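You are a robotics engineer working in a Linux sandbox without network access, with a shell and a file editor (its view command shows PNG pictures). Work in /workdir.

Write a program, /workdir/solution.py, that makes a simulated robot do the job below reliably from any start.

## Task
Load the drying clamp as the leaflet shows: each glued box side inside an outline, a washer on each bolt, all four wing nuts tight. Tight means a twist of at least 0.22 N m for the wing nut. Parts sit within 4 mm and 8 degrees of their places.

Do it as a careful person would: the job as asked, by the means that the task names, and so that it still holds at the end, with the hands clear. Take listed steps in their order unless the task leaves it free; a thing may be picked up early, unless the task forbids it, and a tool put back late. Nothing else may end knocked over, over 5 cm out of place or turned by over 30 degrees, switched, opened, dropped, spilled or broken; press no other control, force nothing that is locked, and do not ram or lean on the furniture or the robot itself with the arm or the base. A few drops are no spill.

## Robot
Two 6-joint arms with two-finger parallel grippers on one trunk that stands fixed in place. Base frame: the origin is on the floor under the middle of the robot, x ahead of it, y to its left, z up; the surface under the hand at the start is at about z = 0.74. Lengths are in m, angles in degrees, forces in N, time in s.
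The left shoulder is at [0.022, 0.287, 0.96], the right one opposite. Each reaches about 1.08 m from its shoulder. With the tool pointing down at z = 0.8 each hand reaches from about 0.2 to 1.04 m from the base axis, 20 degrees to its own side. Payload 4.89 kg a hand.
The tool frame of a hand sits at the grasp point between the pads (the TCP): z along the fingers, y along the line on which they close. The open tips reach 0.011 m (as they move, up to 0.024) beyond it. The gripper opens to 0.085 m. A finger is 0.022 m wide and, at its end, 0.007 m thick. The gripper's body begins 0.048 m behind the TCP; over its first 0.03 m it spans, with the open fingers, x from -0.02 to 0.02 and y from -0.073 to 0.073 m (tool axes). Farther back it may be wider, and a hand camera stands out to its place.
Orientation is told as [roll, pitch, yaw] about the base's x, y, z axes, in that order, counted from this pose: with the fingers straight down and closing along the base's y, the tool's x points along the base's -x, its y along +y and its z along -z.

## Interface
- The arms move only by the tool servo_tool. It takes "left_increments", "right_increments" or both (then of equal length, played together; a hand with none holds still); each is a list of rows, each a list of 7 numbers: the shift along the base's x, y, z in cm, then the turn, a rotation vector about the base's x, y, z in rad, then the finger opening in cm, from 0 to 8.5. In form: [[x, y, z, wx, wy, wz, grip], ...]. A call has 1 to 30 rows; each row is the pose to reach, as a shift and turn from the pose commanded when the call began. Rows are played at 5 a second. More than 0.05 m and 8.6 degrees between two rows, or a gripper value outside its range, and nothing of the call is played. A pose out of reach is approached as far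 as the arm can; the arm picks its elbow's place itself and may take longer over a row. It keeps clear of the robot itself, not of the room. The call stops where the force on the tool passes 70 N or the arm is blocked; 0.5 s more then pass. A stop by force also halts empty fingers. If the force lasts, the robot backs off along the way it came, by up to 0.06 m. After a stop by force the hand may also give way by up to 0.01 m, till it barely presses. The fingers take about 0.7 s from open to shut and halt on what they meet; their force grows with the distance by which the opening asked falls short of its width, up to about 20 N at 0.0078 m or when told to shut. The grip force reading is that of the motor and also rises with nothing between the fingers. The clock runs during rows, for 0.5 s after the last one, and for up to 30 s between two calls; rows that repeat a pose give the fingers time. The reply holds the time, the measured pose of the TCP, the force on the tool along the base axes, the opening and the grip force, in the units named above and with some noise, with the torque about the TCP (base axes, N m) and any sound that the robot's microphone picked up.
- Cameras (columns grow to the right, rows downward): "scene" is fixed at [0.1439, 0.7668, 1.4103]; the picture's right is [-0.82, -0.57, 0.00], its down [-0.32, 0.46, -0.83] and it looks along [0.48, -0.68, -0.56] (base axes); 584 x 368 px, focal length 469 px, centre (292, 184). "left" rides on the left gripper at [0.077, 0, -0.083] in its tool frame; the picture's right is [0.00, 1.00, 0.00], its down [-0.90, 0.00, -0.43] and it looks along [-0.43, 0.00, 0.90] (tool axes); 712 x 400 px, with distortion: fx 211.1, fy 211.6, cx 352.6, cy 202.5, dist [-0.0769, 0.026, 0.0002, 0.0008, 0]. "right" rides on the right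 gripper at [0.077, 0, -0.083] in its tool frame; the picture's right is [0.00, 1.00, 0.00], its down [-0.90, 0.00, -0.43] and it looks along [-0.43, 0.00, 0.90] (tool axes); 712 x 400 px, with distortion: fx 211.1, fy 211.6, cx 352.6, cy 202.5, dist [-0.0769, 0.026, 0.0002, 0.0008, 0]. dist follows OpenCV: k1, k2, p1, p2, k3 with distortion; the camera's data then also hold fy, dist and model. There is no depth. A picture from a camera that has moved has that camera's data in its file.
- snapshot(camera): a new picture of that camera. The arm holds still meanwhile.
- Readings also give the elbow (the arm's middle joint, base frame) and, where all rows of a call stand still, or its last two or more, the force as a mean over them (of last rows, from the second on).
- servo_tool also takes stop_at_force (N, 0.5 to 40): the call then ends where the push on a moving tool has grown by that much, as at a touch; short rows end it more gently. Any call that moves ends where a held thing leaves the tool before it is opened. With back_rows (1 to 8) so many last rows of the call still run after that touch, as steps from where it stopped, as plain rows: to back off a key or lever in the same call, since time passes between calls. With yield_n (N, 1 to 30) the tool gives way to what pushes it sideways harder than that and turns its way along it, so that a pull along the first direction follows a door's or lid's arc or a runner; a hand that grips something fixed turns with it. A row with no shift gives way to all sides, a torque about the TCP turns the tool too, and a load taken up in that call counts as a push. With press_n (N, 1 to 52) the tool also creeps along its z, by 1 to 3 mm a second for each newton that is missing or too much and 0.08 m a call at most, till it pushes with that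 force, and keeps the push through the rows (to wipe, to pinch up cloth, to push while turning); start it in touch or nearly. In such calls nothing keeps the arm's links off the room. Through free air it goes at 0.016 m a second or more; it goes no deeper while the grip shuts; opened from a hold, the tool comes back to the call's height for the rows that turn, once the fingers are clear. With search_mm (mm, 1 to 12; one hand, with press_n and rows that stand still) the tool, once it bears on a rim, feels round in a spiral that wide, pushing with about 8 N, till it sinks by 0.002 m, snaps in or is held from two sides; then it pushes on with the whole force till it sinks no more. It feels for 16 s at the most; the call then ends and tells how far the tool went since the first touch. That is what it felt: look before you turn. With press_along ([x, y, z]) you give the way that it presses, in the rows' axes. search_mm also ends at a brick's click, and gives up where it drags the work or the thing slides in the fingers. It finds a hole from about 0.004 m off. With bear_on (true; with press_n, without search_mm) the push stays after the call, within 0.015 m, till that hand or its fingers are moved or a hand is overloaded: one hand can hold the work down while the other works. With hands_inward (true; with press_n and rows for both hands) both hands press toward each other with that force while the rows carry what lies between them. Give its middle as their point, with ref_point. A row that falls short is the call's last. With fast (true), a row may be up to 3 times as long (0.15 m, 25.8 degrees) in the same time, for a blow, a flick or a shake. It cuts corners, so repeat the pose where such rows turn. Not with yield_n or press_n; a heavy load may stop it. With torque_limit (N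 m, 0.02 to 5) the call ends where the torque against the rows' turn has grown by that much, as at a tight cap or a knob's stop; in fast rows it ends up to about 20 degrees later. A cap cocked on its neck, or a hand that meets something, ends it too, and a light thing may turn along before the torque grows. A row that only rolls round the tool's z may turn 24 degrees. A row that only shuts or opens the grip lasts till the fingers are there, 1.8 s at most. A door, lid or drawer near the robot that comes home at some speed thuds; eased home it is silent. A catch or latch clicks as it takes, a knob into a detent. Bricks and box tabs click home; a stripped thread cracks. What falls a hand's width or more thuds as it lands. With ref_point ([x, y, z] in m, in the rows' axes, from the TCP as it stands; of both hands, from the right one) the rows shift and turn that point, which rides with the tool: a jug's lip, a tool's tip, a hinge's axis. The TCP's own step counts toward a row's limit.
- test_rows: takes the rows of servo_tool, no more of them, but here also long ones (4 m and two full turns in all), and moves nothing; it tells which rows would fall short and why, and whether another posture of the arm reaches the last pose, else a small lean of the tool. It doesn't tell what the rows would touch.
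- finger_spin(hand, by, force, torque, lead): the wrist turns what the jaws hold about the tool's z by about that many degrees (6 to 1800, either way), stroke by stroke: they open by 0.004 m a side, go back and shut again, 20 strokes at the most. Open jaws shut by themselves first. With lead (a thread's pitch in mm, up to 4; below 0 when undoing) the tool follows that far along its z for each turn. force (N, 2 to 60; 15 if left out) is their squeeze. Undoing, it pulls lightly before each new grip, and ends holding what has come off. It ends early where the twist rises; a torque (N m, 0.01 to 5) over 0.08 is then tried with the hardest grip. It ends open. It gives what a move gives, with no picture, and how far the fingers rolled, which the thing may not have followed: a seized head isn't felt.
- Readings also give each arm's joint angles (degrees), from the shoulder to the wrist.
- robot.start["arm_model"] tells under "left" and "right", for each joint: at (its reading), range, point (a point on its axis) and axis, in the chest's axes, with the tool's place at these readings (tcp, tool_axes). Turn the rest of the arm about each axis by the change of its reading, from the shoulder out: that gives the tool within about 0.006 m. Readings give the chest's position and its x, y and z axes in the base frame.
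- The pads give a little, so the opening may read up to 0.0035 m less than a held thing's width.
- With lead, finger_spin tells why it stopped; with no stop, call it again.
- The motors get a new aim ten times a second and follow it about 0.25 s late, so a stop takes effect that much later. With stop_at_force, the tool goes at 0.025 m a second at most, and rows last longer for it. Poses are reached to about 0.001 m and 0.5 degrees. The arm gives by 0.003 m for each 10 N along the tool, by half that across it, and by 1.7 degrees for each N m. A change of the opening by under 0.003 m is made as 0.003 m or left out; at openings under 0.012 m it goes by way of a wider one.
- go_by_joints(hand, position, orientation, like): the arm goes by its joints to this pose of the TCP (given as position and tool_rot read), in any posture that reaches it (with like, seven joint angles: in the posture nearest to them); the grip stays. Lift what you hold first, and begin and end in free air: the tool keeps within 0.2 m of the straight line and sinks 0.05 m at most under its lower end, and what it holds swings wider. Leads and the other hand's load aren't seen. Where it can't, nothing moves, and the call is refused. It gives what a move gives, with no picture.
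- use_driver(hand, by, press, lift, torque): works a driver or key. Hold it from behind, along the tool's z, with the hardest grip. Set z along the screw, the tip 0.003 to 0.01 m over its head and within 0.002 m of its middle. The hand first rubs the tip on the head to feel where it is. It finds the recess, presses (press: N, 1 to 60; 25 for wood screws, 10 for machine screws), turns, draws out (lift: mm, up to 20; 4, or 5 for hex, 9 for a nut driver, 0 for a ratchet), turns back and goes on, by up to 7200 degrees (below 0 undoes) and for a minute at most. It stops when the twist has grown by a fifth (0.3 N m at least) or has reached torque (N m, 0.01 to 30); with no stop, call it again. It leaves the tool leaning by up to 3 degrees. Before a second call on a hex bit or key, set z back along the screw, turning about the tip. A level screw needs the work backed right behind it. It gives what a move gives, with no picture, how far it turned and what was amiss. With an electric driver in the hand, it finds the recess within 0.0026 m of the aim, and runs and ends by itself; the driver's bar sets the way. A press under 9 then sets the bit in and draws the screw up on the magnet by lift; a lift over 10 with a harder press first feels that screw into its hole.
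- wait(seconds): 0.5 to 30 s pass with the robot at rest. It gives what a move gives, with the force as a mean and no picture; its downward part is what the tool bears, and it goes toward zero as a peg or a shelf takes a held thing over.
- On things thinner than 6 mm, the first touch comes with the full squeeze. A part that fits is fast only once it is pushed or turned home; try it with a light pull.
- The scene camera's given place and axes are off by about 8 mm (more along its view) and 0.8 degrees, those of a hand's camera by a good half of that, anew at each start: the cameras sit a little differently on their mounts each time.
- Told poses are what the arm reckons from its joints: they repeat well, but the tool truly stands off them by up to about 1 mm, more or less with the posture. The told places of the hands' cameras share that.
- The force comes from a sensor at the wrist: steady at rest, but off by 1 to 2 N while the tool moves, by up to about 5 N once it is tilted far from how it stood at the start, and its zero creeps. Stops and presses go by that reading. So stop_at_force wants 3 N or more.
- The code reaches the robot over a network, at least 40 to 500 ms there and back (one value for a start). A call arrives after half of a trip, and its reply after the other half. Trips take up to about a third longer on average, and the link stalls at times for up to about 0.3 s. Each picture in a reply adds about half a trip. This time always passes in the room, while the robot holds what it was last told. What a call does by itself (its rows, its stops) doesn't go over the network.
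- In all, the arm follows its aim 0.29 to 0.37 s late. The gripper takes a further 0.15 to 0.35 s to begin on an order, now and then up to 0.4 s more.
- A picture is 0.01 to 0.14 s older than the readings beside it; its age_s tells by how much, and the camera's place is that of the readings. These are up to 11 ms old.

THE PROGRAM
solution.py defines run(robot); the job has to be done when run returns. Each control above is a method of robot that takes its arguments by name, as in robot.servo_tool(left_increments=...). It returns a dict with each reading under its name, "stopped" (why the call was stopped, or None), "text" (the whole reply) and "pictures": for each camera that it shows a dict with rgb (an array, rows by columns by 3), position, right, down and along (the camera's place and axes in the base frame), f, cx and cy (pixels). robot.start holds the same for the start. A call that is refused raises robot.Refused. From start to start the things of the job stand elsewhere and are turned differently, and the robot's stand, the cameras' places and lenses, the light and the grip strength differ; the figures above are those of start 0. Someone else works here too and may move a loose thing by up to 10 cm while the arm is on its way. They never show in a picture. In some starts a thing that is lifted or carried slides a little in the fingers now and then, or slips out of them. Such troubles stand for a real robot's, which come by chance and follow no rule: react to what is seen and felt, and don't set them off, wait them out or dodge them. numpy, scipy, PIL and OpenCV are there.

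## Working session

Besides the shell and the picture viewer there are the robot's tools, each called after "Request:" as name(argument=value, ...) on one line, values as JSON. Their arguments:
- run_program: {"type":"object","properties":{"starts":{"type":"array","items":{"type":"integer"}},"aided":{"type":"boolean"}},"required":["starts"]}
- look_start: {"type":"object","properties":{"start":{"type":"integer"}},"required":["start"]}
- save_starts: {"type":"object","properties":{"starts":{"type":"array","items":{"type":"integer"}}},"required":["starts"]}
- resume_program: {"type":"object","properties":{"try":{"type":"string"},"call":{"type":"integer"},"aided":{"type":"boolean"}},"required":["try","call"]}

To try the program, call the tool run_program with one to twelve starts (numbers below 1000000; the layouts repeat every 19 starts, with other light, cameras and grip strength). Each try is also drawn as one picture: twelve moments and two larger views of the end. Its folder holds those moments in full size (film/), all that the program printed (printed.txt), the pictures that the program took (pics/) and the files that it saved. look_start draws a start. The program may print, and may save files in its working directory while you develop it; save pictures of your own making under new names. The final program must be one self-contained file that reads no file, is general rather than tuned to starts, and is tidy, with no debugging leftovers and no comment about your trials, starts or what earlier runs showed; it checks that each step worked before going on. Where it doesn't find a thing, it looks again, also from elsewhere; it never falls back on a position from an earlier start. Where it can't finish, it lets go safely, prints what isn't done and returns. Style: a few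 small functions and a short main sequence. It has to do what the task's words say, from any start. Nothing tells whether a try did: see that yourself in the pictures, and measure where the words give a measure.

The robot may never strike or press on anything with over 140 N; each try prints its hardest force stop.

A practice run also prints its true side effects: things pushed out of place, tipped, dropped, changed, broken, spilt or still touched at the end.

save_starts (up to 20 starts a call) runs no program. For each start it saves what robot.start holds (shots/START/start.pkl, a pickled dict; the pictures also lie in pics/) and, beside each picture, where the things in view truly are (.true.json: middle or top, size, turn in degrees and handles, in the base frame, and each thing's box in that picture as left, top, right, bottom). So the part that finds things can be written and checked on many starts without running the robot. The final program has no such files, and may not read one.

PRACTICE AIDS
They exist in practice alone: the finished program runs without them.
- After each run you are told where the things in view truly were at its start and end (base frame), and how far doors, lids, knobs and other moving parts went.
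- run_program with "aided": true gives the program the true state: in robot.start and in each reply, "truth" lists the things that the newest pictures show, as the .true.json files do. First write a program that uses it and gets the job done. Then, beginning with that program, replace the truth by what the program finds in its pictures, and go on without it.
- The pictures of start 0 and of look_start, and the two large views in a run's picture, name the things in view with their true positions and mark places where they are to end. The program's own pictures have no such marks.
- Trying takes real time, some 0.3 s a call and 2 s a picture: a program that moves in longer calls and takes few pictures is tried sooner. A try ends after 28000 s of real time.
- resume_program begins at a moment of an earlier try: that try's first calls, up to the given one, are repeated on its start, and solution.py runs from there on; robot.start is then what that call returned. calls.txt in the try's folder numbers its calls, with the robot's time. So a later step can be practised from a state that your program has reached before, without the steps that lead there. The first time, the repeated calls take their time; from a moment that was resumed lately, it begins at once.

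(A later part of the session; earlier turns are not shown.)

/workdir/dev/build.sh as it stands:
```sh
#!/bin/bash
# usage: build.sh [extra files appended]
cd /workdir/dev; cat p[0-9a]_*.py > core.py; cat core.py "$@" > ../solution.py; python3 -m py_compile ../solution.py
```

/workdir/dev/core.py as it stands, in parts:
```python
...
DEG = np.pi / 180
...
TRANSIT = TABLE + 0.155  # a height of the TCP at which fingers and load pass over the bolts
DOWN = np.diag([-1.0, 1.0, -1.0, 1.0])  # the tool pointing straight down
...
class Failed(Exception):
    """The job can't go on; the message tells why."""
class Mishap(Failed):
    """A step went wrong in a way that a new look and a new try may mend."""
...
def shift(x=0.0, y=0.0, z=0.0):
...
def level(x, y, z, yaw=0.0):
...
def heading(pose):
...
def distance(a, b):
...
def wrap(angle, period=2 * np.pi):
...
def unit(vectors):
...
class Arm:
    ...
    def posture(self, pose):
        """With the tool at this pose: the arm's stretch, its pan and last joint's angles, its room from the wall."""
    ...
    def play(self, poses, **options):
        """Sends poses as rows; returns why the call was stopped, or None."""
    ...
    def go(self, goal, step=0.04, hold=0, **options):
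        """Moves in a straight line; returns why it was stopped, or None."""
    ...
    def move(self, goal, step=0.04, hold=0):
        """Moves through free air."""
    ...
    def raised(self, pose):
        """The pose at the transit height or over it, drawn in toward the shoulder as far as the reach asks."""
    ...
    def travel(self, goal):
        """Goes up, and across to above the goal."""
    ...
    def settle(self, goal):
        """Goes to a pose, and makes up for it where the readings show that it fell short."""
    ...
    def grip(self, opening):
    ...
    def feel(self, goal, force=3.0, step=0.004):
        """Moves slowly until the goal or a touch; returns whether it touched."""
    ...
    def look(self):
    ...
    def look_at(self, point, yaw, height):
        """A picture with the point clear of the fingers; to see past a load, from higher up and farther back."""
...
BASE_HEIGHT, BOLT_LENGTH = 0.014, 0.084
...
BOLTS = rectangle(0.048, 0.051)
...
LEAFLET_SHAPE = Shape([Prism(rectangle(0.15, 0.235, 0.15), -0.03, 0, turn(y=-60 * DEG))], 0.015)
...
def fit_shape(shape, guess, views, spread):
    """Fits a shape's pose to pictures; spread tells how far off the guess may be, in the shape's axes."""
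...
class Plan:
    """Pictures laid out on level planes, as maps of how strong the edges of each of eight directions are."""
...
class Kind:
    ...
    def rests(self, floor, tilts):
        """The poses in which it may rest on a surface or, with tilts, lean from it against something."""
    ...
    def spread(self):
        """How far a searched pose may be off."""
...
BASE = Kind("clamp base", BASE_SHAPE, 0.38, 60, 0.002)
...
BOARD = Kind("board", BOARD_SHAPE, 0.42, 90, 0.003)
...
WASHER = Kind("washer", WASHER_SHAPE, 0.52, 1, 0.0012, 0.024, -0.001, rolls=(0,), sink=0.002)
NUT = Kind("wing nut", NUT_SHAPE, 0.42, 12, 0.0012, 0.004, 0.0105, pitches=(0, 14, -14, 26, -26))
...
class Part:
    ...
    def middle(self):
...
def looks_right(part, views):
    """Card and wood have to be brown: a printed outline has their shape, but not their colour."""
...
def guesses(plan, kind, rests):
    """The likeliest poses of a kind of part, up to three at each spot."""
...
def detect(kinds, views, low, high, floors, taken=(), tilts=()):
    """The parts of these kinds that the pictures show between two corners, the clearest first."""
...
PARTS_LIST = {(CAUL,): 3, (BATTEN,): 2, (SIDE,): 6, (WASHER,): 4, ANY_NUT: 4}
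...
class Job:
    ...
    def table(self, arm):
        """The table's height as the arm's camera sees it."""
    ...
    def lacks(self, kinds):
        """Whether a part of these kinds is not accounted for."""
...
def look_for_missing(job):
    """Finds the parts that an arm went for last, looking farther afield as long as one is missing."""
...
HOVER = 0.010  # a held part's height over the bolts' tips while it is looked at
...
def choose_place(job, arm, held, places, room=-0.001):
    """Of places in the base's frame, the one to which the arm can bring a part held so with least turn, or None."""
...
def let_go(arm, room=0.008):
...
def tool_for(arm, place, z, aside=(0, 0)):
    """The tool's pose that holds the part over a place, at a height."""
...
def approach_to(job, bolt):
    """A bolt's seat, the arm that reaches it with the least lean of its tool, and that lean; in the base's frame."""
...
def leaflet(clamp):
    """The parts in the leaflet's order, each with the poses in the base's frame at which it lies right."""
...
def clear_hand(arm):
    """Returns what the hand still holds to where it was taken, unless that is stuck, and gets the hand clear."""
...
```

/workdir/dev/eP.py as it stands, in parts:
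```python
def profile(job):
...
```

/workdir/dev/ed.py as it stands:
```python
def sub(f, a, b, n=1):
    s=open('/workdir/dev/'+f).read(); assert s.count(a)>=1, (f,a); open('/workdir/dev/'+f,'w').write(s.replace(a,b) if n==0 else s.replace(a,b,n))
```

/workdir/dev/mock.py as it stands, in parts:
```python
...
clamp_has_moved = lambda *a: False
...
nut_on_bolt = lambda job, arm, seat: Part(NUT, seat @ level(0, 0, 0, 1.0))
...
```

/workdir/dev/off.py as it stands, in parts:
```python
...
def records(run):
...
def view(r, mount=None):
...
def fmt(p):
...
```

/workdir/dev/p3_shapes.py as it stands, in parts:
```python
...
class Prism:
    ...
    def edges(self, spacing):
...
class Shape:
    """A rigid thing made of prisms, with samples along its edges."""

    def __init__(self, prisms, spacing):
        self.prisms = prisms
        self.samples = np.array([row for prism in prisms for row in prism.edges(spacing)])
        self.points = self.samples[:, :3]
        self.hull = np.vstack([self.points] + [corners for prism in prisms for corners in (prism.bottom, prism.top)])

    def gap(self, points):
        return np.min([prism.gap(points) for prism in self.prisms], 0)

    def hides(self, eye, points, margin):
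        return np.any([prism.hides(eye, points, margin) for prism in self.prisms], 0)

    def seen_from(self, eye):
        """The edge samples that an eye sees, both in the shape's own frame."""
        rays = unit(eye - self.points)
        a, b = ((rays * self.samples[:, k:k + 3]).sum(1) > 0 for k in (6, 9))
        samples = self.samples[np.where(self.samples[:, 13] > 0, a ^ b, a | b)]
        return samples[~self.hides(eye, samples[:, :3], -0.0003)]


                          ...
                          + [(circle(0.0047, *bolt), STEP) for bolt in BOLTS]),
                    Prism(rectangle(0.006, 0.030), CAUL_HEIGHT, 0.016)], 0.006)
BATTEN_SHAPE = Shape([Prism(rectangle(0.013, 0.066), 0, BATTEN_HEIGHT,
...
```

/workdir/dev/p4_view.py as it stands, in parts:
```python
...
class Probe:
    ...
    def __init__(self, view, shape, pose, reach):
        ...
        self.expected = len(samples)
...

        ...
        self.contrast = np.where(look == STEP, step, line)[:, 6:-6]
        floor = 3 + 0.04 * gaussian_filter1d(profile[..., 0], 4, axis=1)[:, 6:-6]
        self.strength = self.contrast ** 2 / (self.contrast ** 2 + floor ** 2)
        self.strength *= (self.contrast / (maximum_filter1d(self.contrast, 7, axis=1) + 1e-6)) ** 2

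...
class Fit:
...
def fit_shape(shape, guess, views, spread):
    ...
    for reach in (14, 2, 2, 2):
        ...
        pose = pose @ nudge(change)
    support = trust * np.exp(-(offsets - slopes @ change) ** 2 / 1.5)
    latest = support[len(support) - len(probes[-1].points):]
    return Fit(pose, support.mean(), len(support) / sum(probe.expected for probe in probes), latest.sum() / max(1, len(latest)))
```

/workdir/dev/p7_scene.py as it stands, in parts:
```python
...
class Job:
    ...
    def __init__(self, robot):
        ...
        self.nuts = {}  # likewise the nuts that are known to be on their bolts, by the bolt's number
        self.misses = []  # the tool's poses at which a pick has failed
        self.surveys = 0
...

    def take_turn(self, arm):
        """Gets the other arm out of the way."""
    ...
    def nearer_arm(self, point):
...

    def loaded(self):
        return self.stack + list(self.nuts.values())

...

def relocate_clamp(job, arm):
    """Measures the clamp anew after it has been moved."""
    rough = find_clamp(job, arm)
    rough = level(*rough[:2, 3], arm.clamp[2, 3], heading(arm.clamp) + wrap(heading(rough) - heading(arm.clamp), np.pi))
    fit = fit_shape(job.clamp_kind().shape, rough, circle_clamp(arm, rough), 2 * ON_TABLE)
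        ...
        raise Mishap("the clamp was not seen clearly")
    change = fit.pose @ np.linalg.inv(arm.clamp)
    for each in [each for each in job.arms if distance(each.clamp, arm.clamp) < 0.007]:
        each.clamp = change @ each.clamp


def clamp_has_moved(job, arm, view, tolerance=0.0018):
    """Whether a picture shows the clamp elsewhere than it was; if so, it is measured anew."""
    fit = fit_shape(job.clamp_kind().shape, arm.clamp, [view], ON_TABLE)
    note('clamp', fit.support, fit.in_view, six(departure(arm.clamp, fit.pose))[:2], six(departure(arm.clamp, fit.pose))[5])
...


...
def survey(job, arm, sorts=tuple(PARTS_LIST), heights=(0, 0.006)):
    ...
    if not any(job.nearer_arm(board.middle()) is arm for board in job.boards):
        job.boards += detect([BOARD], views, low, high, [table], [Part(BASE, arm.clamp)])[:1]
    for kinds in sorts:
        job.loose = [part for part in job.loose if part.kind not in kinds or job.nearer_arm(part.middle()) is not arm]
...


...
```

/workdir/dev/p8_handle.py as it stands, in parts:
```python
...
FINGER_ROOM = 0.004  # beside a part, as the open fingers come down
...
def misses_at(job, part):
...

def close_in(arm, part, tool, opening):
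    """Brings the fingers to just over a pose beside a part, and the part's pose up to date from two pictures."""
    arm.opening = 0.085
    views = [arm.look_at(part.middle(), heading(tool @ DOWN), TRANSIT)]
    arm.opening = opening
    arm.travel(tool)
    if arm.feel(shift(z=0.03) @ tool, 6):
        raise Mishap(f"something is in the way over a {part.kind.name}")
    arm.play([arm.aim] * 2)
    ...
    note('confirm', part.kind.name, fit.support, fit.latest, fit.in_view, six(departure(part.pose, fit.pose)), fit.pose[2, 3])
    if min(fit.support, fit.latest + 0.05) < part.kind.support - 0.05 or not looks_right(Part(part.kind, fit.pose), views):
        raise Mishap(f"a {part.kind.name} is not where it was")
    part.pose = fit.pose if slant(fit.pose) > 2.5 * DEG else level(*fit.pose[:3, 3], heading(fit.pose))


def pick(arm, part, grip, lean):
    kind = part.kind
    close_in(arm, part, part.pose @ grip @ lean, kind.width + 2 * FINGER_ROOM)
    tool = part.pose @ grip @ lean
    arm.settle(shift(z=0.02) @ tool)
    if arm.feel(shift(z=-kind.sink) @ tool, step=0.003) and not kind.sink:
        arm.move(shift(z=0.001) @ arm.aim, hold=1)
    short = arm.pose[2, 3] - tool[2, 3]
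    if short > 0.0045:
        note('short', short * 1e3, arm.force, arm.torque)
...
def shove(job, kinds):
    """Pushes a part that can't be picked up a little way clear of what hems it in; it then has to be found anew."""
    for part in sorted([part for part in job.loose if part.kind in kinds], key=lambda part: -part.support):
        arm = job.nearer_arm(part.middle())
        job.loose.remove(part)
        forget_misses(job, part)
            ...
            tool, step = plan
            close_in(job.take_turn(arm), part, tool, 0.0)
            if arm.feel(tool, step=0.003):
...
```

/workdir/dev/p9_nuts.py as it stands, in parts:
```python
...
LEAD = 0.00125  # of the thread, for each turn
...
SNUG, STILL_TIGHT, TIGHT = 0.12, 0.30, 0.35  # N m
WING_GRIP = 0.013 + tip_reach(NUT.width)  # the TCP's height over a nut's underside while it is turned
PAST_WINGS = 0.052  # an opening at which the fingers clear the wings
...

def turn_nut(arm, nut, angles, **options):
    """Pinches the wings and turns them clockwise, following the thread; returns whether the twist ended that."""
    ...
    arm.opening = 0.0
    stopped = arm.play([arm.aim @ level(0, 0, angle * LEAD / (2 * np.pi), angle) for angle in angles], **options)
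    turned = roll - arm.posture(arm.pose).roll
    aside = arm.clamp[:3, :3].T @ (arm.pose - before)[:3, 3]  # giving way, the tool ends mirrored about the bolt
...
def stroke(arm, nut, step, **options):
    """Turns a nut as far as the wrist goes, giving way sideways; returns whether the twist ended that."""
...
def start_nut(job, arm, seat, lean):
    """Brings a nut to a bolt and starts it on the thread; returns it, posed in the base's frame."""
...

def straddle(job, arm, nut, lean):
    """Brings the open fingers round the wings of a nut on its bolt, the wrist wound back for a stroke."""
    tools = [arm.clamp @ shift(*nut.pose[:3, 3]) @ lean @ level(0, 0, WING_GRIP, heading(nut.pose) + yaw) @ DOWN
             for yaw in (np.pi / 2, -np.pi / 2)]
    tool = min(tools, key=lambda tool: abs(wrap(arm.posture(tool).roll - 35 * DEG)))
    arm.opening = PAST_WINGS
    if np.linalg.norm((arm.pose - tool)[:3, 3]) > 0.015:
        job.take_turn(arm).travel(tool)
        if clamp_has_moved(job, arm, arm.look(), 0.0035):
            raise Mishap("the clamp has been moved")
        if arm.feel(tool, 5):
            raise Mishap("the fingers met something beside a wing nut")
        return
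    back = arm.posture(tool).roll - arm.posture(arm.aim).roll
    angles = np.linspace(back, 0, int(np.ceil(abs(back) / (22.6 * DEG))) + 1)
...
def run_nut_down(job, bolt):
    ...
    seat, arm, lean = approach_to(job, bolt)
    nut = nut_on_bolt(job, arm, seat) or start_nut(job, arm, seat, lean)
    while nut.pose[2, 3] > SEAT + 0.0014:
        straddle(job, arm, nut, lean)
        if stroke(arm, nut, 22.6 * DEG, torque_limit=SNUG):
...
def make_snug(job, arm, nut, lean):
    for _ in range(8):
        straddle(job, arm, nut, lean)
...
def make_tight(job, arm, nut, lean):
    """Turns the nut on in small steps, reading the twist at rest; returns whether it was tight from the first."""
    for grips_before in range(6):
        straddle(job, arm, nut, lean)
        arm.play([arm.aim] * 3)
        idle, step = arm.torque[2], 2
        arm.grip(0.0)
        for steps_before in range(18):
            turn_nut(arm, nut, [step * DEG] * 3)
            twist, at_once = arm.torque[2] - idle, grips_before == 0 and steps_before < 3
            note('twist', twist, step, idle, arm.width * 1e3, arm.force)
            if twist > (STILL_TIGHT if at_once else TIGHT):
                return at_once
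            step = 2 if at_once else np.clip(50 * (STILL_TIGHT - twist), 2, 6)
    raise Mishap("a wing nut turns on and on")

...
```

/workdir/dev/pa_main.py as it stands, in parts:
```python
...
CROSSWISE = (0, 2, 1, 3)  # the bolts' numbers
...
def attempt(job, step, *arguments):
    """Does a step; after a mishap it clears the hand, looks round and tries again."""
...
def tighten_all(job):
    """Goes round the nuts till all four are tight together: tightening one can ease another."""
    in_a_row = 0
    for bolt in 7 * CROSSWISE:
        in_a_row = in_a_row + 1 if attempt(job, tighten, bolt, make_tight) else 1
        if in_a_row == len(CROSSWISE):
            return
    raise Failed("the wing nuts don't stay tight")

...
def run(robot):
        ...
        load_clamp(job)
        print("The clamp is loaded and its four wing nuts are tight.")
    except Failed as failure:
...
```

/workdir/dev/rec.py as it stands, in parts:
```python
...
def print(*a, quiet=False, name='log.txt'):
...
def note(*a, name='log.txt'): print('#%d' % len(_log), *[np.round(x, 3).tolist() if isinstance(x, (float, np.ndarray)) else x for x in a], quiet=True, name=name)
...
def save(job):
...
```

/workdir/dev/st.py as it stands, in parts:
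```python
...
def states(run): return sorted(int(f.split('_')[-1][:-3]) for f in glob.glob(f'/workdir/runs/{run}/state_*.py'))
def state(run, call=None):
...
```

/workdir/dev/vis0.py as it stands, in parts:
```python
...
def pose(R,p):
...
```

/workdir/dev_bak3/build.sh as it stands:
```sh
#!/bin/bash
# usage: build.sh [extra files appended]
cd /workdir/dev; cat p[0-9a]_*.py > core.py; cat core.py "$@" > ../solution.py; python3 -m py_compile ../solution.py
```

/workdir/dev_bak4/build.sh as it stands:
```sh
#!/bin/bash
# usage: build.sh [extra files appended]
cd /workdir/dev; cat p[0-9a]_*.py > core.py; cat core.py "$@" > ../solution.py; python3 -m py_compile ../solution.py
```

```bash
cd /workdir/runs; sed -n '259,265p' 021_start64/calls.txt; grep "call 263" 021_start64/log.txt; grep -B7 -A1 "can't be brought" 021_start77/log.txt | cut -c1-150; grep -B3 -A1 "met something" 021_start65/log.txt 021_start79/log.txt -h| cut -c1-150; cd ../dev; cat > t46.py <<'EOF'
from st import *
for s in (62,):
    run=f'021_start{s}'; job=state(run,states(run)[0]); R=records(run)
    V=[view(r) for r in R if r['tag'].endswith('survey') and r['side']=='right'][:5]
    arm=job.arms[1]; centre=arm.clamp[:3,3]
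    low, high = np.sort(centre[:2] + np.array([[-0.38, -0.08], [0.30, 0.58]]) * [1, arm.outward], 0)
    for v in V: v.screens.append((LEAFLET_SHAPE, job.leaflet.pose))
    plan=Plan(V,low,high,BOARD.cell,[Part(BASE,arm.clamp)])
    for g in guesses(plan,BOARD,BOARD.rests(job.table(arm),()))[:12]:
        f=fit_shape(BOARD.shape,g.pose,V,BOARD.spread()); print(fmt(f.pose),'%.2f %.2f'%(f.support,f.in_view))
import glob
for run in sorted(glob.glob('/workdir/runs/02[01]_*')):
    run=run.split('/')[-1]; job=state(run,states(run)[0]); print(run[-2:],[(b.pose[:2,3].round(2).tolist(),round(b.support,2)) for b in job.boards],end='; ')
EOF
python3 t46.py
```

```text
259 580.9 s snapshot
260 582.4 s servo_tool
261 583.6 s servo_tool
262 586.1 s servo_tool
263 587.5 s servo_tool
264 590.0 s servo_tool
265 594.6 s servo_tool
   [call 263 stopped: stopped in row 1 (left hand): the force on the tool passed its limit at 70 N (the readings are from after the ]
#55 lies box side 0.818 1.0 [0.6, 0.3, 0.0, 0.6, -0.2, 0.1]
--- saved at call 227 stack 7 0
#55 plan right box side [0.513, -0.438, 0.743] [15.7] 6
#57 confirm box side 0.904 0.905 1.0 [0.1, -0.2, 0.5, -0.3, -0.7, -0.1] 0.744
#57 picked box side short -0.761 width 49.2 [0.1, -1.4, 0.7]
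#58 hold box side [0.69, 0.66, 0.59, 0.81] 0.897 [0.1, 0.5, -0.2, 0.5, -5.0, -0.5] 49.2
#58 clamp 0.789 0.649 [0.1, 0.2] 0.1
Mishap: the box side can't be brought to its place as it is held.
#63 found box side [0.513, -0.439, 0.743] 113 5 0.802 False
#63 plan right box side [0.513, -0.439, 0.743] [15.7] 6
#65 confirm box side 0.921 0.906 1.0 [0.5, -0.4, 1.0, -0.7, -0.0, -0.1] 0.744
#65 picked box side short 0.221 width 49.2 [1.3, -0.8, 0.5]
#66 hold box side [0.62, 0.59, 0.57, 0.68] 0.872 [-0.1, 0.7, 3.1, 1.1, -1.5, -2.2] 49.2
#66 clamp 0.799 0.641 [0.2, 0.2] 0.1
Mishap: the box side can't be brought to its place as it is held.
#71 found box side [0.513, -0.438, 0.743] 113 6 0.794 False
#70 plan left batten [0.83, 0.125, 0.74] [39.8] 0
#72 confirm batten 0.839 0.837 1.0 [0.8, -0.4, -0.2, -0.3, -1.1, 0.0] 0.74
#72 short 6.583 [-0.1, -0.2, 0.9] [0.04, -0.03, 0.04]
Mishap: the fingers met something beside a batten.
#77 found batten [0.83, 0.125, 0.74] 89 1 0.756 False
--
#20 plan right box side [0.751, -0.378, 0.745] [15.1, 0.3, 0.7, 0.1, 2.5, 10.4] 0
#22 confirm box side 0.765 0.772 1.0 [0.2, -0.1, -0.1, -0.9, 0.1, -0.1] 0.745
#22 short 4.596 [-0.1, -0.4, 0.7] [0.06, -0.01, 0.03]
Mishap: the fingers met something beside a box side.
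#27 found box side [0.658, -0.271, 0.745] 75 0 0.775 False
0.6783 -0.2780 0.7407 r0.1 p-0.1 y-0.05 0.55 0.70
0.6782 -0.2493 0.7418 r0.1 p-0.0 y-0.03 0.38 0.71
0.6783 -0.2217 0.7421 r-0.1 p0.0 y179.80 0.28 0.67
0.6780 -0.4403 0.7436 r-0.2 p-0.0 y-0.02 0.29 0.68
0.6781 -0.3428 0.7413 r-0.0 p0.0 y179.91 0.29 0.69
0.6783 -0.1577 0.7424 r-0.1 p-0.1 y-0.03 0.28 0.67
0.7455 -0.2780 0.7401 r0.1 p0.0 y-0.08 0.25 0.68
0.8416 -0.2764 0.7416 r0.1 p0.0 y0.86 0.22 0.63
0.7262 -0.2621 0.7355 r0.0 p0.0 y91.80 0.24 0.68
0.3777 -0.2990 0.7393 r0.0 p0.0 y89.98 0.55 0.19
0.7783 -0.2777 0.7418 r-0.0 p-0.0 y177.88 0.18 0.67
0.3778 -0.2452 0.7391 r0.0 p0.0 y89.95 0.55 0.19
49 [([0.68, 0.28], 0.61), ([0.68, -0.28], 0.61)]; 50 [([0.78, 0.28], 0.59), ([0.77, -0.28], 0.58)]; 51 [([0.63, 0.23], 0.6), ([0.62, -0.34], 0.69)]; 52 [([0.78, 0.28], 0.52), ([0.78, -0.28], 0.7)]; 53 [([0.73, 0.28], 0.45), ([0.73, -0.28], 0.65)]; 54 [([0.73, 0.28], 0.57), ([0.73, -0.28], 0.75)]; 55 [([0.73, 0.23], 0.6), ([0.73, -0.33], 0.62)]; 56 [([0.87, 0.28], 0.53), ([0.88, -0.28], 0.64)]; 57 [([0.68, 0.28], 0.56), ([0.68, -0.28], 0.68)]; 58 [([0.68, 0.28], 0.59), ([0.68, -0.28], 0.69)]; 59 [([0.73, 0.28], 0.56), ([0.73, -0.28], 0.58)]; 60 [([0.78, 0.18], 0.57), ([0.78, -0.38], 0.7)]; 61 [([0.68, 0.28], 0.47), ([0.68, -0.28], 0.69)]; 62 [([0.68, 0.28], 0.54), ([0.36, -0.26], 0.59)]; 63 [([0.73, 0.18], 0.49), ([0.71, -0.37], 0.66)]; 64 [([0.63, 0.23], 0.48), ([0.63, -0.33], 0.54)]; 65 [([0.78, 0.28], 0.55), ([0.78, -0.28], 0.62)]; 66 [([0.78, 0.28], 0.61), ([0.78, -0.29], 0.76)]; 67 [([0.68, 0.28], 0.48), ([0.68, -0.28], 0.68)]; 69 [([0.78, 0.28], 0.61), ([0.77, -0.28], 0.6)]; 75 [([0.87, 0.28], 0.52), ([0.88, -0.28], 0.59)]; 77 [([0.68, 0.28], 0.59), ([0.68, -0.28], 0.7)]; 78 [([0.73, 0.28], 0.56), ([0.73, -0.28], 0.57)];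 79 [([0.78, 0.18], 0.55), ([0.78, -0.38], 0.71)]; 
```

```bash
cd /workdir/dev; cat > /tmp/e.py <<'EOF'
from ed import sub
# glare
sub('p3_shapes.py', '''    """A rigid thing made of prisms, with samples along its edges."""

    def __init__(self, prisms, spacing):
        self.prisms = prisms
''', '''    """A rigid thing made of prisms, with samples along its edges; a pale one's edges may be lost in glare."""

    def __init__(self, prisms, spacing, pale=False):
        self.prisms, self.pale = prisms, pale
''')
sub('p3_shapes.py', '''CAUL_HEIGHT, 0.016)], 0.006)''', '''CAUL_HEIGHT, 0.016)], 0.006, pale=True)''')
sub('p4_view.py', '''        floor = 3 + 0.04 * gaussian_filter1d(profile[..., 0], 4, axis=1)[:, 6:-6]
        self.strength = self.contrast ** 2 / (self.contrast ** 2 + floor ** 2)
''', '''        brightness = gaussian_filter1d(profile[..., 0], 4, axis=1)[:, 6:-6]
        self.glare = shape.pale & (brightness[:, 2 * reach] > 242)
        self.strength = self.contrast ** 2 / (self.contrast ** 2 + (3 + 0.04 * brightness) ** 2)
''')
sub('p4_view.py', '''    support = trust * np.exp(-(offsets - slopes @ change) ** 2 / 1.5)
    latest = support[len(support) - len(probes[-1].points):]
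    return Fit(pose, support.mean(), len(support) / sum(probe.expected for probe in probes), latest.sum() / max(1, len(latest)))
''', '''    support = trust * np.exp(-(offsets - slopes @ change) ** 2 / 1.5)
    counts = np.where(np.hstack([probe.glare for probe in probes]), np.maximum(support, 0.3), 1)
    last = slice(len(support) - len(probes[-1].points), None)
    return Fit(pose, support.sum() / counts.sum(), len(support) / sum(probe.expected for probe in probes),
               support[last].sum() / max(1, counts[last].sum()))
''')
EOF
PYTHONPATH=. python3 /tmp/e.py; ./build.sh; cat > t47.py <<'EOF'
from st import *
import copy
for run in sys.argv[1:]:
  job=state(run,states(run)[0]); R=records(run)
  for side in ('left','right'):
    idx=[i for i,r in enumerate(R) if r['tag'].endswith('survey') and r['side']==side]
    arm=job.arms[side=='right']; centre=arm.clamp[:3,3]
    V=[view(R[i]) for i in idx[:5]]
    for v in V: v.screens.append((LEAFLET_SHAPE, job.leaflet.pose))
    low, high = np.sort(centre[:2] + np.array([[-0.38, -0.08], [0.30, 0.58]]) * [1, arm.outward], 0)
    taken=[Part(BASE,arm.clamp),job.leaflet]; line=run[-2:]+side[0]
    for kinds in PARTS_LIST:
        old=[k.support for k in kinds]
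        for k in kinds: k.support-=.15
        F=detect(kinds,V,low,high,job.table(arm)+np.array([0,.006]),taken)
        for k,o in zip(kinds,old): k.support=o
        taken+=[p for p in F if p.support>p.kind.support]
        line+=' | %s %s'%(kinds[0].name[:4],' '.join('%.0f'%(100*(p.support-p.kind.support)) for p in F))
    print(line,flush=True)
EOF
python3 t47.py 021_start6{2,1,3,4,5,6} > /tmp/a1 & python3 t47.py 021_start{67,69,75,77,78,79} > /tmp/a2; wait; cat /tmp/a1 /tmp/a2
```

```text
62l | caul 33 32 -3 -9 | batt 25 24 | box   | wash -13 -14 | wing 21 20 19 9 -9
62r | caul 13 -14 | batt  | box  39 33 31 27 26 19 | wash 19 18 17 14 | wing -8 -10 -11 -11 -11 -15
61l | caul 28 22 | batt 18 16 | box   | wash  | wing 17 7 4 -10
61r | caul 26 | batt  | box  25 23 21 21 16 15 -14 | wash 26 20 17 17 | wing -5 -10 -12 -15
63l | caul 36 32 -9 | batt 27 27 | box   | wash -14 -14 | wing 21 21 17 18 -13
63r | caul 27 | batt  | box  24 21 17 15 15 12 | wash 21 21 16 14 | wing -8 -14
64l | caul 30 30 | batt 23 23 | box   | wash  | wing 20 17 15 13 -13 -14
64r | caul 33 -12 | batt  | box  32 31 28 24 23 17 | wash 24 22 19 17 | wing -11 -11 -12 -10 -10 -14
65l | caul 33 31 -12 | batt 20 18 | box   | wash  | wing 27 16 15 15
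65r | caul 23 | batt  | box  26 25 15 12 7 5 | wash 18 15 15 14 | wing -13 -14
66l | caul 31 28 | batt 30 19 | box   | wash -13 -15 | wing 21 19 19 19
66r | caul 31 -13 | batt 31 | box  38 26 26 22 21 19 -13 | wash 25 18 15 13 | wing -8 -11 -12 -14 -13
67l | caul 22 19 | batt 11 10 | box   | wash  | wing 16 14 13 13
67r | caul 29 -14 -14 | batt  | box  28 27 26 26 24 21 | wash 28 25 23 20 | wing -6 -7 -10 -13 -14
69l | caul 32 32 | batt 24 18 | box   | wash -14 | wing 22 18 16 15 -12 -13
69r | caul 30 -11 | batt  | box  31 28 27 26 26 19 -11 | wash 26 23 20 18 | wing -13 -14 -14
75l | caul 28 28 | batt 23 18 | box   | wash  | wing 17 16 15 14
75r | caul 29 -13 -14 | batt  | box  27 26 26 26 23 20 | wash 23 19 16 15 | wing -6 -6 -10 -10 -14 -14
77l | caul 34 33 -12 | batt 26 19 | box   | wash  | wing 19 18 13 6
77r | caul 34 -10 | batt  | box  31 28 28 27 24 21 | wash 27 24 21 18 | wing -5 -7 -11 -12 -12 -9 -13 -15 -15
78l | caul 30 30 -15 | batt 22 20 | box   | wash -14 | wing 16 15 14 13
78r | caul 23 -14 | batt  | box  26 23 23 18 14 12 | wash 20 20 17 15 | wing -6 -11 -13 -13
79l | caul 29 28 -8 | batt 19 13 | box   | wash  | wing 16 14 13 13 -14
79r | caul 23 | batt  | box  23 19 17 12 10 7 | wash 20 19 16 14 | wing -15
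```

```bash
cd /workdir/dev; cat > /tmp/e.py <<'EOF'
from ed import sub
# boards
sub('p7_scene.py', '''        job.boards += detect([BOARD], views, low, high, [table], [Part(BASE, arm.clamp)])[:1]
''', '''        boards = detect([BOARD], views, low, high, [table], [Part(BASE, arm.clamp)])
        job.boards += [board for board in boards if np.min([board.middle()[:2] - low, high - board.middle()[:2]]) > 0.1][:1]
''')
# approach
sub('p8_handle.py', '''def close_in(arm, part, tool, opening):
    """Brings the fingers to just over a pose beside a part, and the part's pose up to date from two pictures."""
    arm.opening = 0.085
    views = [arm.look_at(part.middle(), heading(tool @ DOWN), TRANSIT)]
    arm.opening = opening
    arm.travel(tool)
    if arm.feel(shift(z=0.03) @ tool, 6):
''', '''def close_in(arm, part, tool, opening):
    """Brings the fingers to a pose just over a part, and the part's pose up to date from two pictures."""
    arm.opening = 0.085
    views = [arm.look_at(part.middle(), heading(tool @ DOWN), TRANSIT)]
    arm.opening = opening
    arm.travel(tool)
    if arm.feel(tool, 6):
''')
sub('p8_handle.py', '''    if min(fit.support, fit.latest + 0.05) < part.kind.support - 0.05 or not looks_right(Part(part.kind, fit.pose), views):
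''', '''    if min(fit.support, fit.latest + 0.03) < part.kind.support - 0.1 or not looks_right(Part(part.kind, fit.pose), views):
''')
sub('p8_handle.py', '''    kind = part.kind
    close_in(arm, part, part.pose @ grip @ lean, kind.width + 2 * FINGER_ROOM)
    tool = part.pose @ grip @ lean
    arm.settle(shift(z=0.02) @ tool)
    if arm.feel(shift(z=-kind.sink) @ tool, step=0.003) and not kind.sink:
        arm.move(shift(z=0.001) @ arm.aim, hold=1)
    short = arm.pose[2, 3] - tool[2, 3]
''', '''    kind, closing = part.kind, (part.pose @ grip)[:3, 1]
    up = unit([0, 0, 1] - closing[2] * closing)  # along the faces to be held
    close_in(arm, part, shift(*0.03 * up) @ part.pose @ grip @ lean, kind.width + 2 * FINGER_ROOM)
    tool = part.pose @ grip @ lean
    arm.settle(shift(*0.02 * up) @ tool)
    if arm.feel(shift(*-kind.sink * up) @ tool, step=0.003) and kind is not WASHER:
        arm.move(shift(*0.001 * up) @ arm.aim, hold=1)
    short = (arm.pose - tool)[:3, 3] @ up
''')
sub('p8_handle.py', '''    for part in sorted([part for part in job.loose if part.kind in kinds], key=lambda part: -part.support):
        arm = job.nearer_arm(part.middle())
''', '''    parts = sorted([part for part in job.loose if part.kind in kinds], key=lambda part: -part.support)
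    for part in [part for part in parts if misses_at(job, part) >= 2] or parts:
        arm = job.nearer_arm(part.middle())
''')
sub('p8_handle.py', '''            close_in(job.take_turn(arm), part, tool, 0.0)''', '''            close_in(job.take_turn(arm), part, shift(z=0.03) @ tool, 0.0)''')
# clamp follow
sub('p7_scene.py', '''    change = fit.pose @ np.linalg.inv(arm.clamp)
    for each in [each for each in job.arms if distance(each.clamp, arm.clamp) < 0.007]:
        each.clamp = change @ each.clamp
''', '''    job.move_clamp(arm, fit.pose)
''')
sub('p7_scene.py', '''    def loaded(self):''', '''    def move_clamp(self, arm, pose):
        """Takes the clamp's pose as this arm has seen it, and passes the change on to the other arm."""
        change = pose @ np.linalg.inv(arm.clamp)
        for each in [each for each in self.arms if distance(each.clamp, arm.clamp) < 0.007]:
            each.clamp = change @ each.clamp

    def loaded(self):''')
sub('p7_scene.py', '''def clamp_has_moved(job, arm, view, tolerance=0.0018):
    """Whether a picture shows the clamp elsewhere than it was; if so, it is measured anew."""
''', '''def clamp_has_moved(job, arm, view, tolerance=0.0018):
    """Whether a picture shows the clamp elsewhere than it was; if so, it is measured anew. A small creep is followed."""
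''')
sub('p7_scene.py', '''        relocate_clamp(job, arm)
    return moved''', '''        relocate_clamp(job, arm)
    elif not arm.held and fit.in_view > 0.5 and fit.support > 0.35:
        job.move_clamp(arm, fit.pose)
    return moved''')
sub('p7_scene.py', '''        self.misses = []''', '''        self.tight = set()  # the bolts whose nuts have been found tight since any nut was last turned on
        self.misses = []''')
EOF
PYTHONPATH=. python3 /tmp/e.py; cat mock.py
```

```text
import os, sys, numpy as np
os.chdir('/tmp/mock')
for f in ('log.txt', 'trace.txt'):
    if os.path.exists(f): os.remove(f)
src = open('/workdir/solution.py').read() + open('/workdir/runs/018_start24/state_1121.py').read()
exec(src)
class Fake:
    class Refused(Exception): pass
    def __init__(s):
        s.p = {'left': tool(.6, .1, 1.0), 'right': tool(.4, -.42, 1.0)}; s.w = {'left': .085, 'right': .085}
        s.start = s.reply(None)
    def reply(s, stopped):
        r = dict(stopped=stopped, text='')
        for k in s.p:
            r[k+'_position'] = s.p[k][:3, 3].tolist(); r[k+'_tool_rot'] = Rotation.from_matrix((s.p[k] @ DOWN)[:3, :3]).as_euler('xyz', degrees=True).tolist()
            r[k+'_width'] = max(s.w[k], .004); r[k+'_ft_force'] = [0, 0, 0]; r[k+'_ft_torque'] = [0, 0, .4*(s.w[k]<.01)]
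        return r
    def servo_tool(s, left_increments=None, right_increments=None, **o):
        k = 'left' if left_increments else 'right'; rows = np.array(left_increments or right_increments)
        assert 1 <= len(rows) <= 30, len(rows)
        P = [shift(*r[:3]/100) @ shift(*s.p[k][:3, 3]) @ turn(*r[3:6]) @ shift(*-s.p[k][:3, 3]) @ s.p[k] for r in rows]
        for a, b in zip([s.p[k]] + P, P):
            w = rotation_between(a, b); roll = np.linalg.norm(np.cross(w, a[:3, 2])) < .01
            assert np.linalg.norm(w) < (24 if roll else 8.6) * DEG and np.linalg.norm((a-b)[:3, 3]) < .05, (w / DEG, (a-b)[:3, 3])
        stopped = None
        if 'torque_limit' in o: P = P[:4]; stopped = 'the torque grew by the amount asked'
        s.p[k] = P[-1]; s.w[k] = rows[-1, 6] / 100
        return s.reply(stopped)
Arm.look = lambda s: None
clamp_has_moved = lambda *a: False
job = restore(Fake())
nut_on_bolt = lambda job, arm, seat: Part(NUT, seat @ level(0, 0, 0, 1.0))
print(len(job.stack), job.nuts.keys())
rest(job); profile(job)
```

```bash
cd /workdir/dev; cat > /tmp/e.py <<'EOF'
from ed import sub
sub('p9_nuts.py', '''def turn_nut(arm, nut, angles, **options):''', '''def turn_nut(arm, nut, angles, give=(0, 0), **options):''')
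sub('p9_nuts.py', '''    stopped = arm.play([arm.aim @ level(0, 0, angle * LEAD / (2 * np.pi), angle) for angle in angles], **options)
''', '''    poses = [shift(*give) @ arm.aim @ level(0, 0, angle * LEAD / (2 * np.pi), angle) for angle in angles]
    stopped = arm.play(poses, **options)
''')
sub('p9_nuts.py', '''def straddle(job, arm, nut, lean):
    """Brings the open fingers round the wings of a nut on its bolt, the wrist wound back for a stroke."""
    tools = [arm.clamp @ shift(*nut.pose[:3, 3]) @ lean @ level(0, 0, WING_GRIP, heading(nut.pose) + yaw) @ DOWN
             for yaw in (np.pi / 2, -np.pi / 2)]
    tool = min(tools, key=lambda tool: abs(wrap(arm.posture(tool).roll - 35 * DEG)))
    arm.opening = PAST_WINGS
    if np.linalg.norm((arm.pose - tool)[:3, 3]) > 0.015:
        job.take_turn(arm).travel(tool)
        if clamp_has_moved(job, arm, arm.look(), 0.0035):
            raise Mishap("the clamp has been moved")
        if arm.feel(tool, 5):
            raise Mishap("the fingers met something beside a wing nut")
        return
''', '''def wing_grip(arm, nut, lean):
    """The tool's pose at the wings of a nut on its bolt, the wrist wound back for a stroke."""
    tools = [arm.clamp @ shift(*nut.pose[:3, 3]) @ lean @ level(0, 0, WING_GRIP, heading(nut.pose) + yaw) @ DOWN
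             for yaw in (np.pi / 2, -np.pi / 2)]
    return min(tools, key=lambda tool: abs(wrap(arm.posture(tool).roll - 35 * DEG)))


def straddle(job, arm, nut, lean):
    """Brings the open fingers round the wings of a nut on its bolt: from afar, or back from the last stroke."""
    tool, arm.opening = wing_grip(arm, nut, lean), PAST_WINGS
    if np.linalg.norm((arm.pose - tool)[:3, 3]) > 0.015:
        job.take_turn(arm).travel(tool)
        if clamp_has_moved(job, arm, arm.look(), 0.0035):
            raise Mishap("the clamp has been moved")
        nut.pose[:2, 3] = np.sign(nut.pose[:2, 3]) * BOLTS[0]
        if arm.feel(wing_grip(arm, nut, lean), 5):
            raise Mishap("the fingers met something beside a wing nut")
        return
''')
sub('p9_nuts.py', '''    nut = nut_on_bolt(job, arm, seat) or start_nut(job, arm, seat, lean)
''', '''    nut = nut_on_bolt(job, arm, seat) or start_nut(job, arm, seat, lean)
    job.wanted = None
''')
sub('p9_nuts.py', '''    """Turns the nut on in small steps, reading the twist at rest; returns whether it was tight from the first."""
    for grips_before in range(6):
        straddle(job, arm, nut, lean)
        arm.play([arm.aim] * 3)
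        idle, step = arm.torque[2], 2
        arm.grip(0.0)
        for steps_before in range(18):
            turn_nut(arm, nut, [step * DEG] * 3)
            twist, at_once = arm.torque[2] - idle, grips_before == 0 and steps_before < 3
            note('twist', twist, step, idle, arm.width * 1e3, arm.force)
            if twist > (STILL_TIGHT if at_once else TIGHT):
                return at_once
            step = 2 if at_once else np.clip(50 * (STILL_TIGHT - twist), 2, 6)
''', '''    """Turns the nut on in small steps, giving way sideways and reading the twist at rest; returns that twist."""
    for grips_before in range(6):
        straddle(job, arm, nut, lean)
        arm.play([arm.aim] * 3)
        idle_force, idle_torque, step = arm.force, arm.torque, 2
        arm.grip(0.0)
        for steps_before in range(18):
            at_once = grips_before == 0 and steps_before < 3
            if not at_once:
                job.twists.clear()  # tightening one nut can ease the others
            turn_nut(arm, nut, [step * DEG] * 3, 0.00005 * (arm.force - idle_force)[:2])
            twist = (arm.torque - idle_torque)[2]
            note('twist', twist, step, idle_torque[2], arm.width * 1e3, arm.force - idle_force)
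            if twist > (STILL_TIGHT if at_once else TIGHT):
                return twist
            if arm.width > NUT.width + 0.002:
                raise Mishap("a wing nut prises the fingers open")
            step = 2 if at_once else np.clip(50 * (STILL_TIGHT - twist), 2, 6)
''')
sub('p7_scene.py', '''        self.tight = set()  # the bolts whose nuts have been found tight since any nut was last turned on
''', '''        self.twists = {}  # of the nuts that have been found tight since any nut was last turned on
''')
sub('pa_main.py', '''    in_a_row = 0
    for bolt in 7 * CROSSWISE:
        in_a_row = in_a_row + 1 if attempt(job, tighten, bolt, make_tight) else 1
        if in_a_row == len(CROSSWISE):
            return
''', '''    for bolt in 7 * CROSSWISE:
        job.twists[bolt] = attempt(job, tighten, bolt, make_tight)
        if len(job.twists) == len(BOLTS):
            return
''')
sub('pa_main.py', '''range(8):''', '''range(12):''')
sub('pa_main.py', '''        print("The clamp is loaded and its four wing nuts are tight.")''', '''        print("The clamp is loaded; its wing nuts bear", ", ".join(f"{twist:.2f}" for twist in job.twists.values()), "N m.")''')
EOF
PYTHONPATH=. python3 /tmp/e.py; ./build.sh rec.py eP.py; python3 mock.py | tail -3; grep -c twist /tmp/mock/log.txt; grep -h "twist" ../runs/021_start65/log.txt | awk '$3>0.28{print $3,$6}' | sort -k2 | uniq -c -f1 | tail -8
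```

```text
19 dict_keys([])
4
     20 0.29 4.3
      8 0.33 5.0
      2 0.36 5.3
      1 0.39 5.6
```

```bash
cd /workdir/dev; cat > eC.py <<'EOF'

# dev: practise the recovery by letting parts go near the clamp
_hover = hover
_plan = {}
def hover(job, arm, places):
    if not _plan:
        rng = np.random.default_rng(int(abs(arm.clamp[0, 3]) * 1e7))
        _plan.update(rng=rng, at={int(rng.choice([0, 1, 3, 4, 6, 7])), int(rng.choice([2, 5, 8])), int(rng.choice([9, 10])), int(rng.choice([11, 12, 13, 14])), 15})
    n = len(job.stack)
    if n in _plan['at']:
        _plan['at'].discard(n)
        place = choose_place(job, arm, arm.held, places, -0.003)
        over = arm.raised(tool_for(arm, place, arm.clamp[2, 3] + BOLT_LENGTH + HOVER))
        d = _plan['rng'].uniform(0.02, 0.15)
        way = unit((arm.aim - over)[:3, 3] * [1, 1, 0])
        arm.move(shift(*d * way) @ over)
        note('DROP', arm.held.kind.name, n, d)
        arm.opening = min(0.085, arm.width + 0.012)
        arm.held = None
        arm.go(over)
        arm.grip(0.0)
        raise Mishap('dropped')
    return _hover(job, arm, places)

def rest(job):
    for kind, places in leaflet(job.arms[0].clamp)[len(job.stack):]:
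        attempt(job, load, kind, places)
        save(job)
    def first(job):
        seat, arm, lean = approach_to(job, 0)
        nut = nut_on_bolt(job, arm, seat) or start_nut(job, arm, seat, lean)
        let_go(arm, PAST_WINGS)
    attempt(job, first)
    save(job)
    note('loose', [(p.kind.name, p.pose[:3, 3].round(3).tolist()) for p in job.loose])
_attempt = attempt
def attempt(job, step, *arguments):
    for tries in range(6):
        try:
            if tries:
                clear_hand(job.busy)
                if job.wanted and (job.lacks(job.wanted) or tries > 1):
                    look_for_missing(job)
            return step(job, *arguments)
        except Mishap as mishap:
            print(f"Mishap: {mishap}.", quiet=True)
            reason = mishap
    raise Failed(reason)
EOF
./build.sh rec.py eC.py; cp -r ../dev ../dev_bak5
```

```text
(no output)
```

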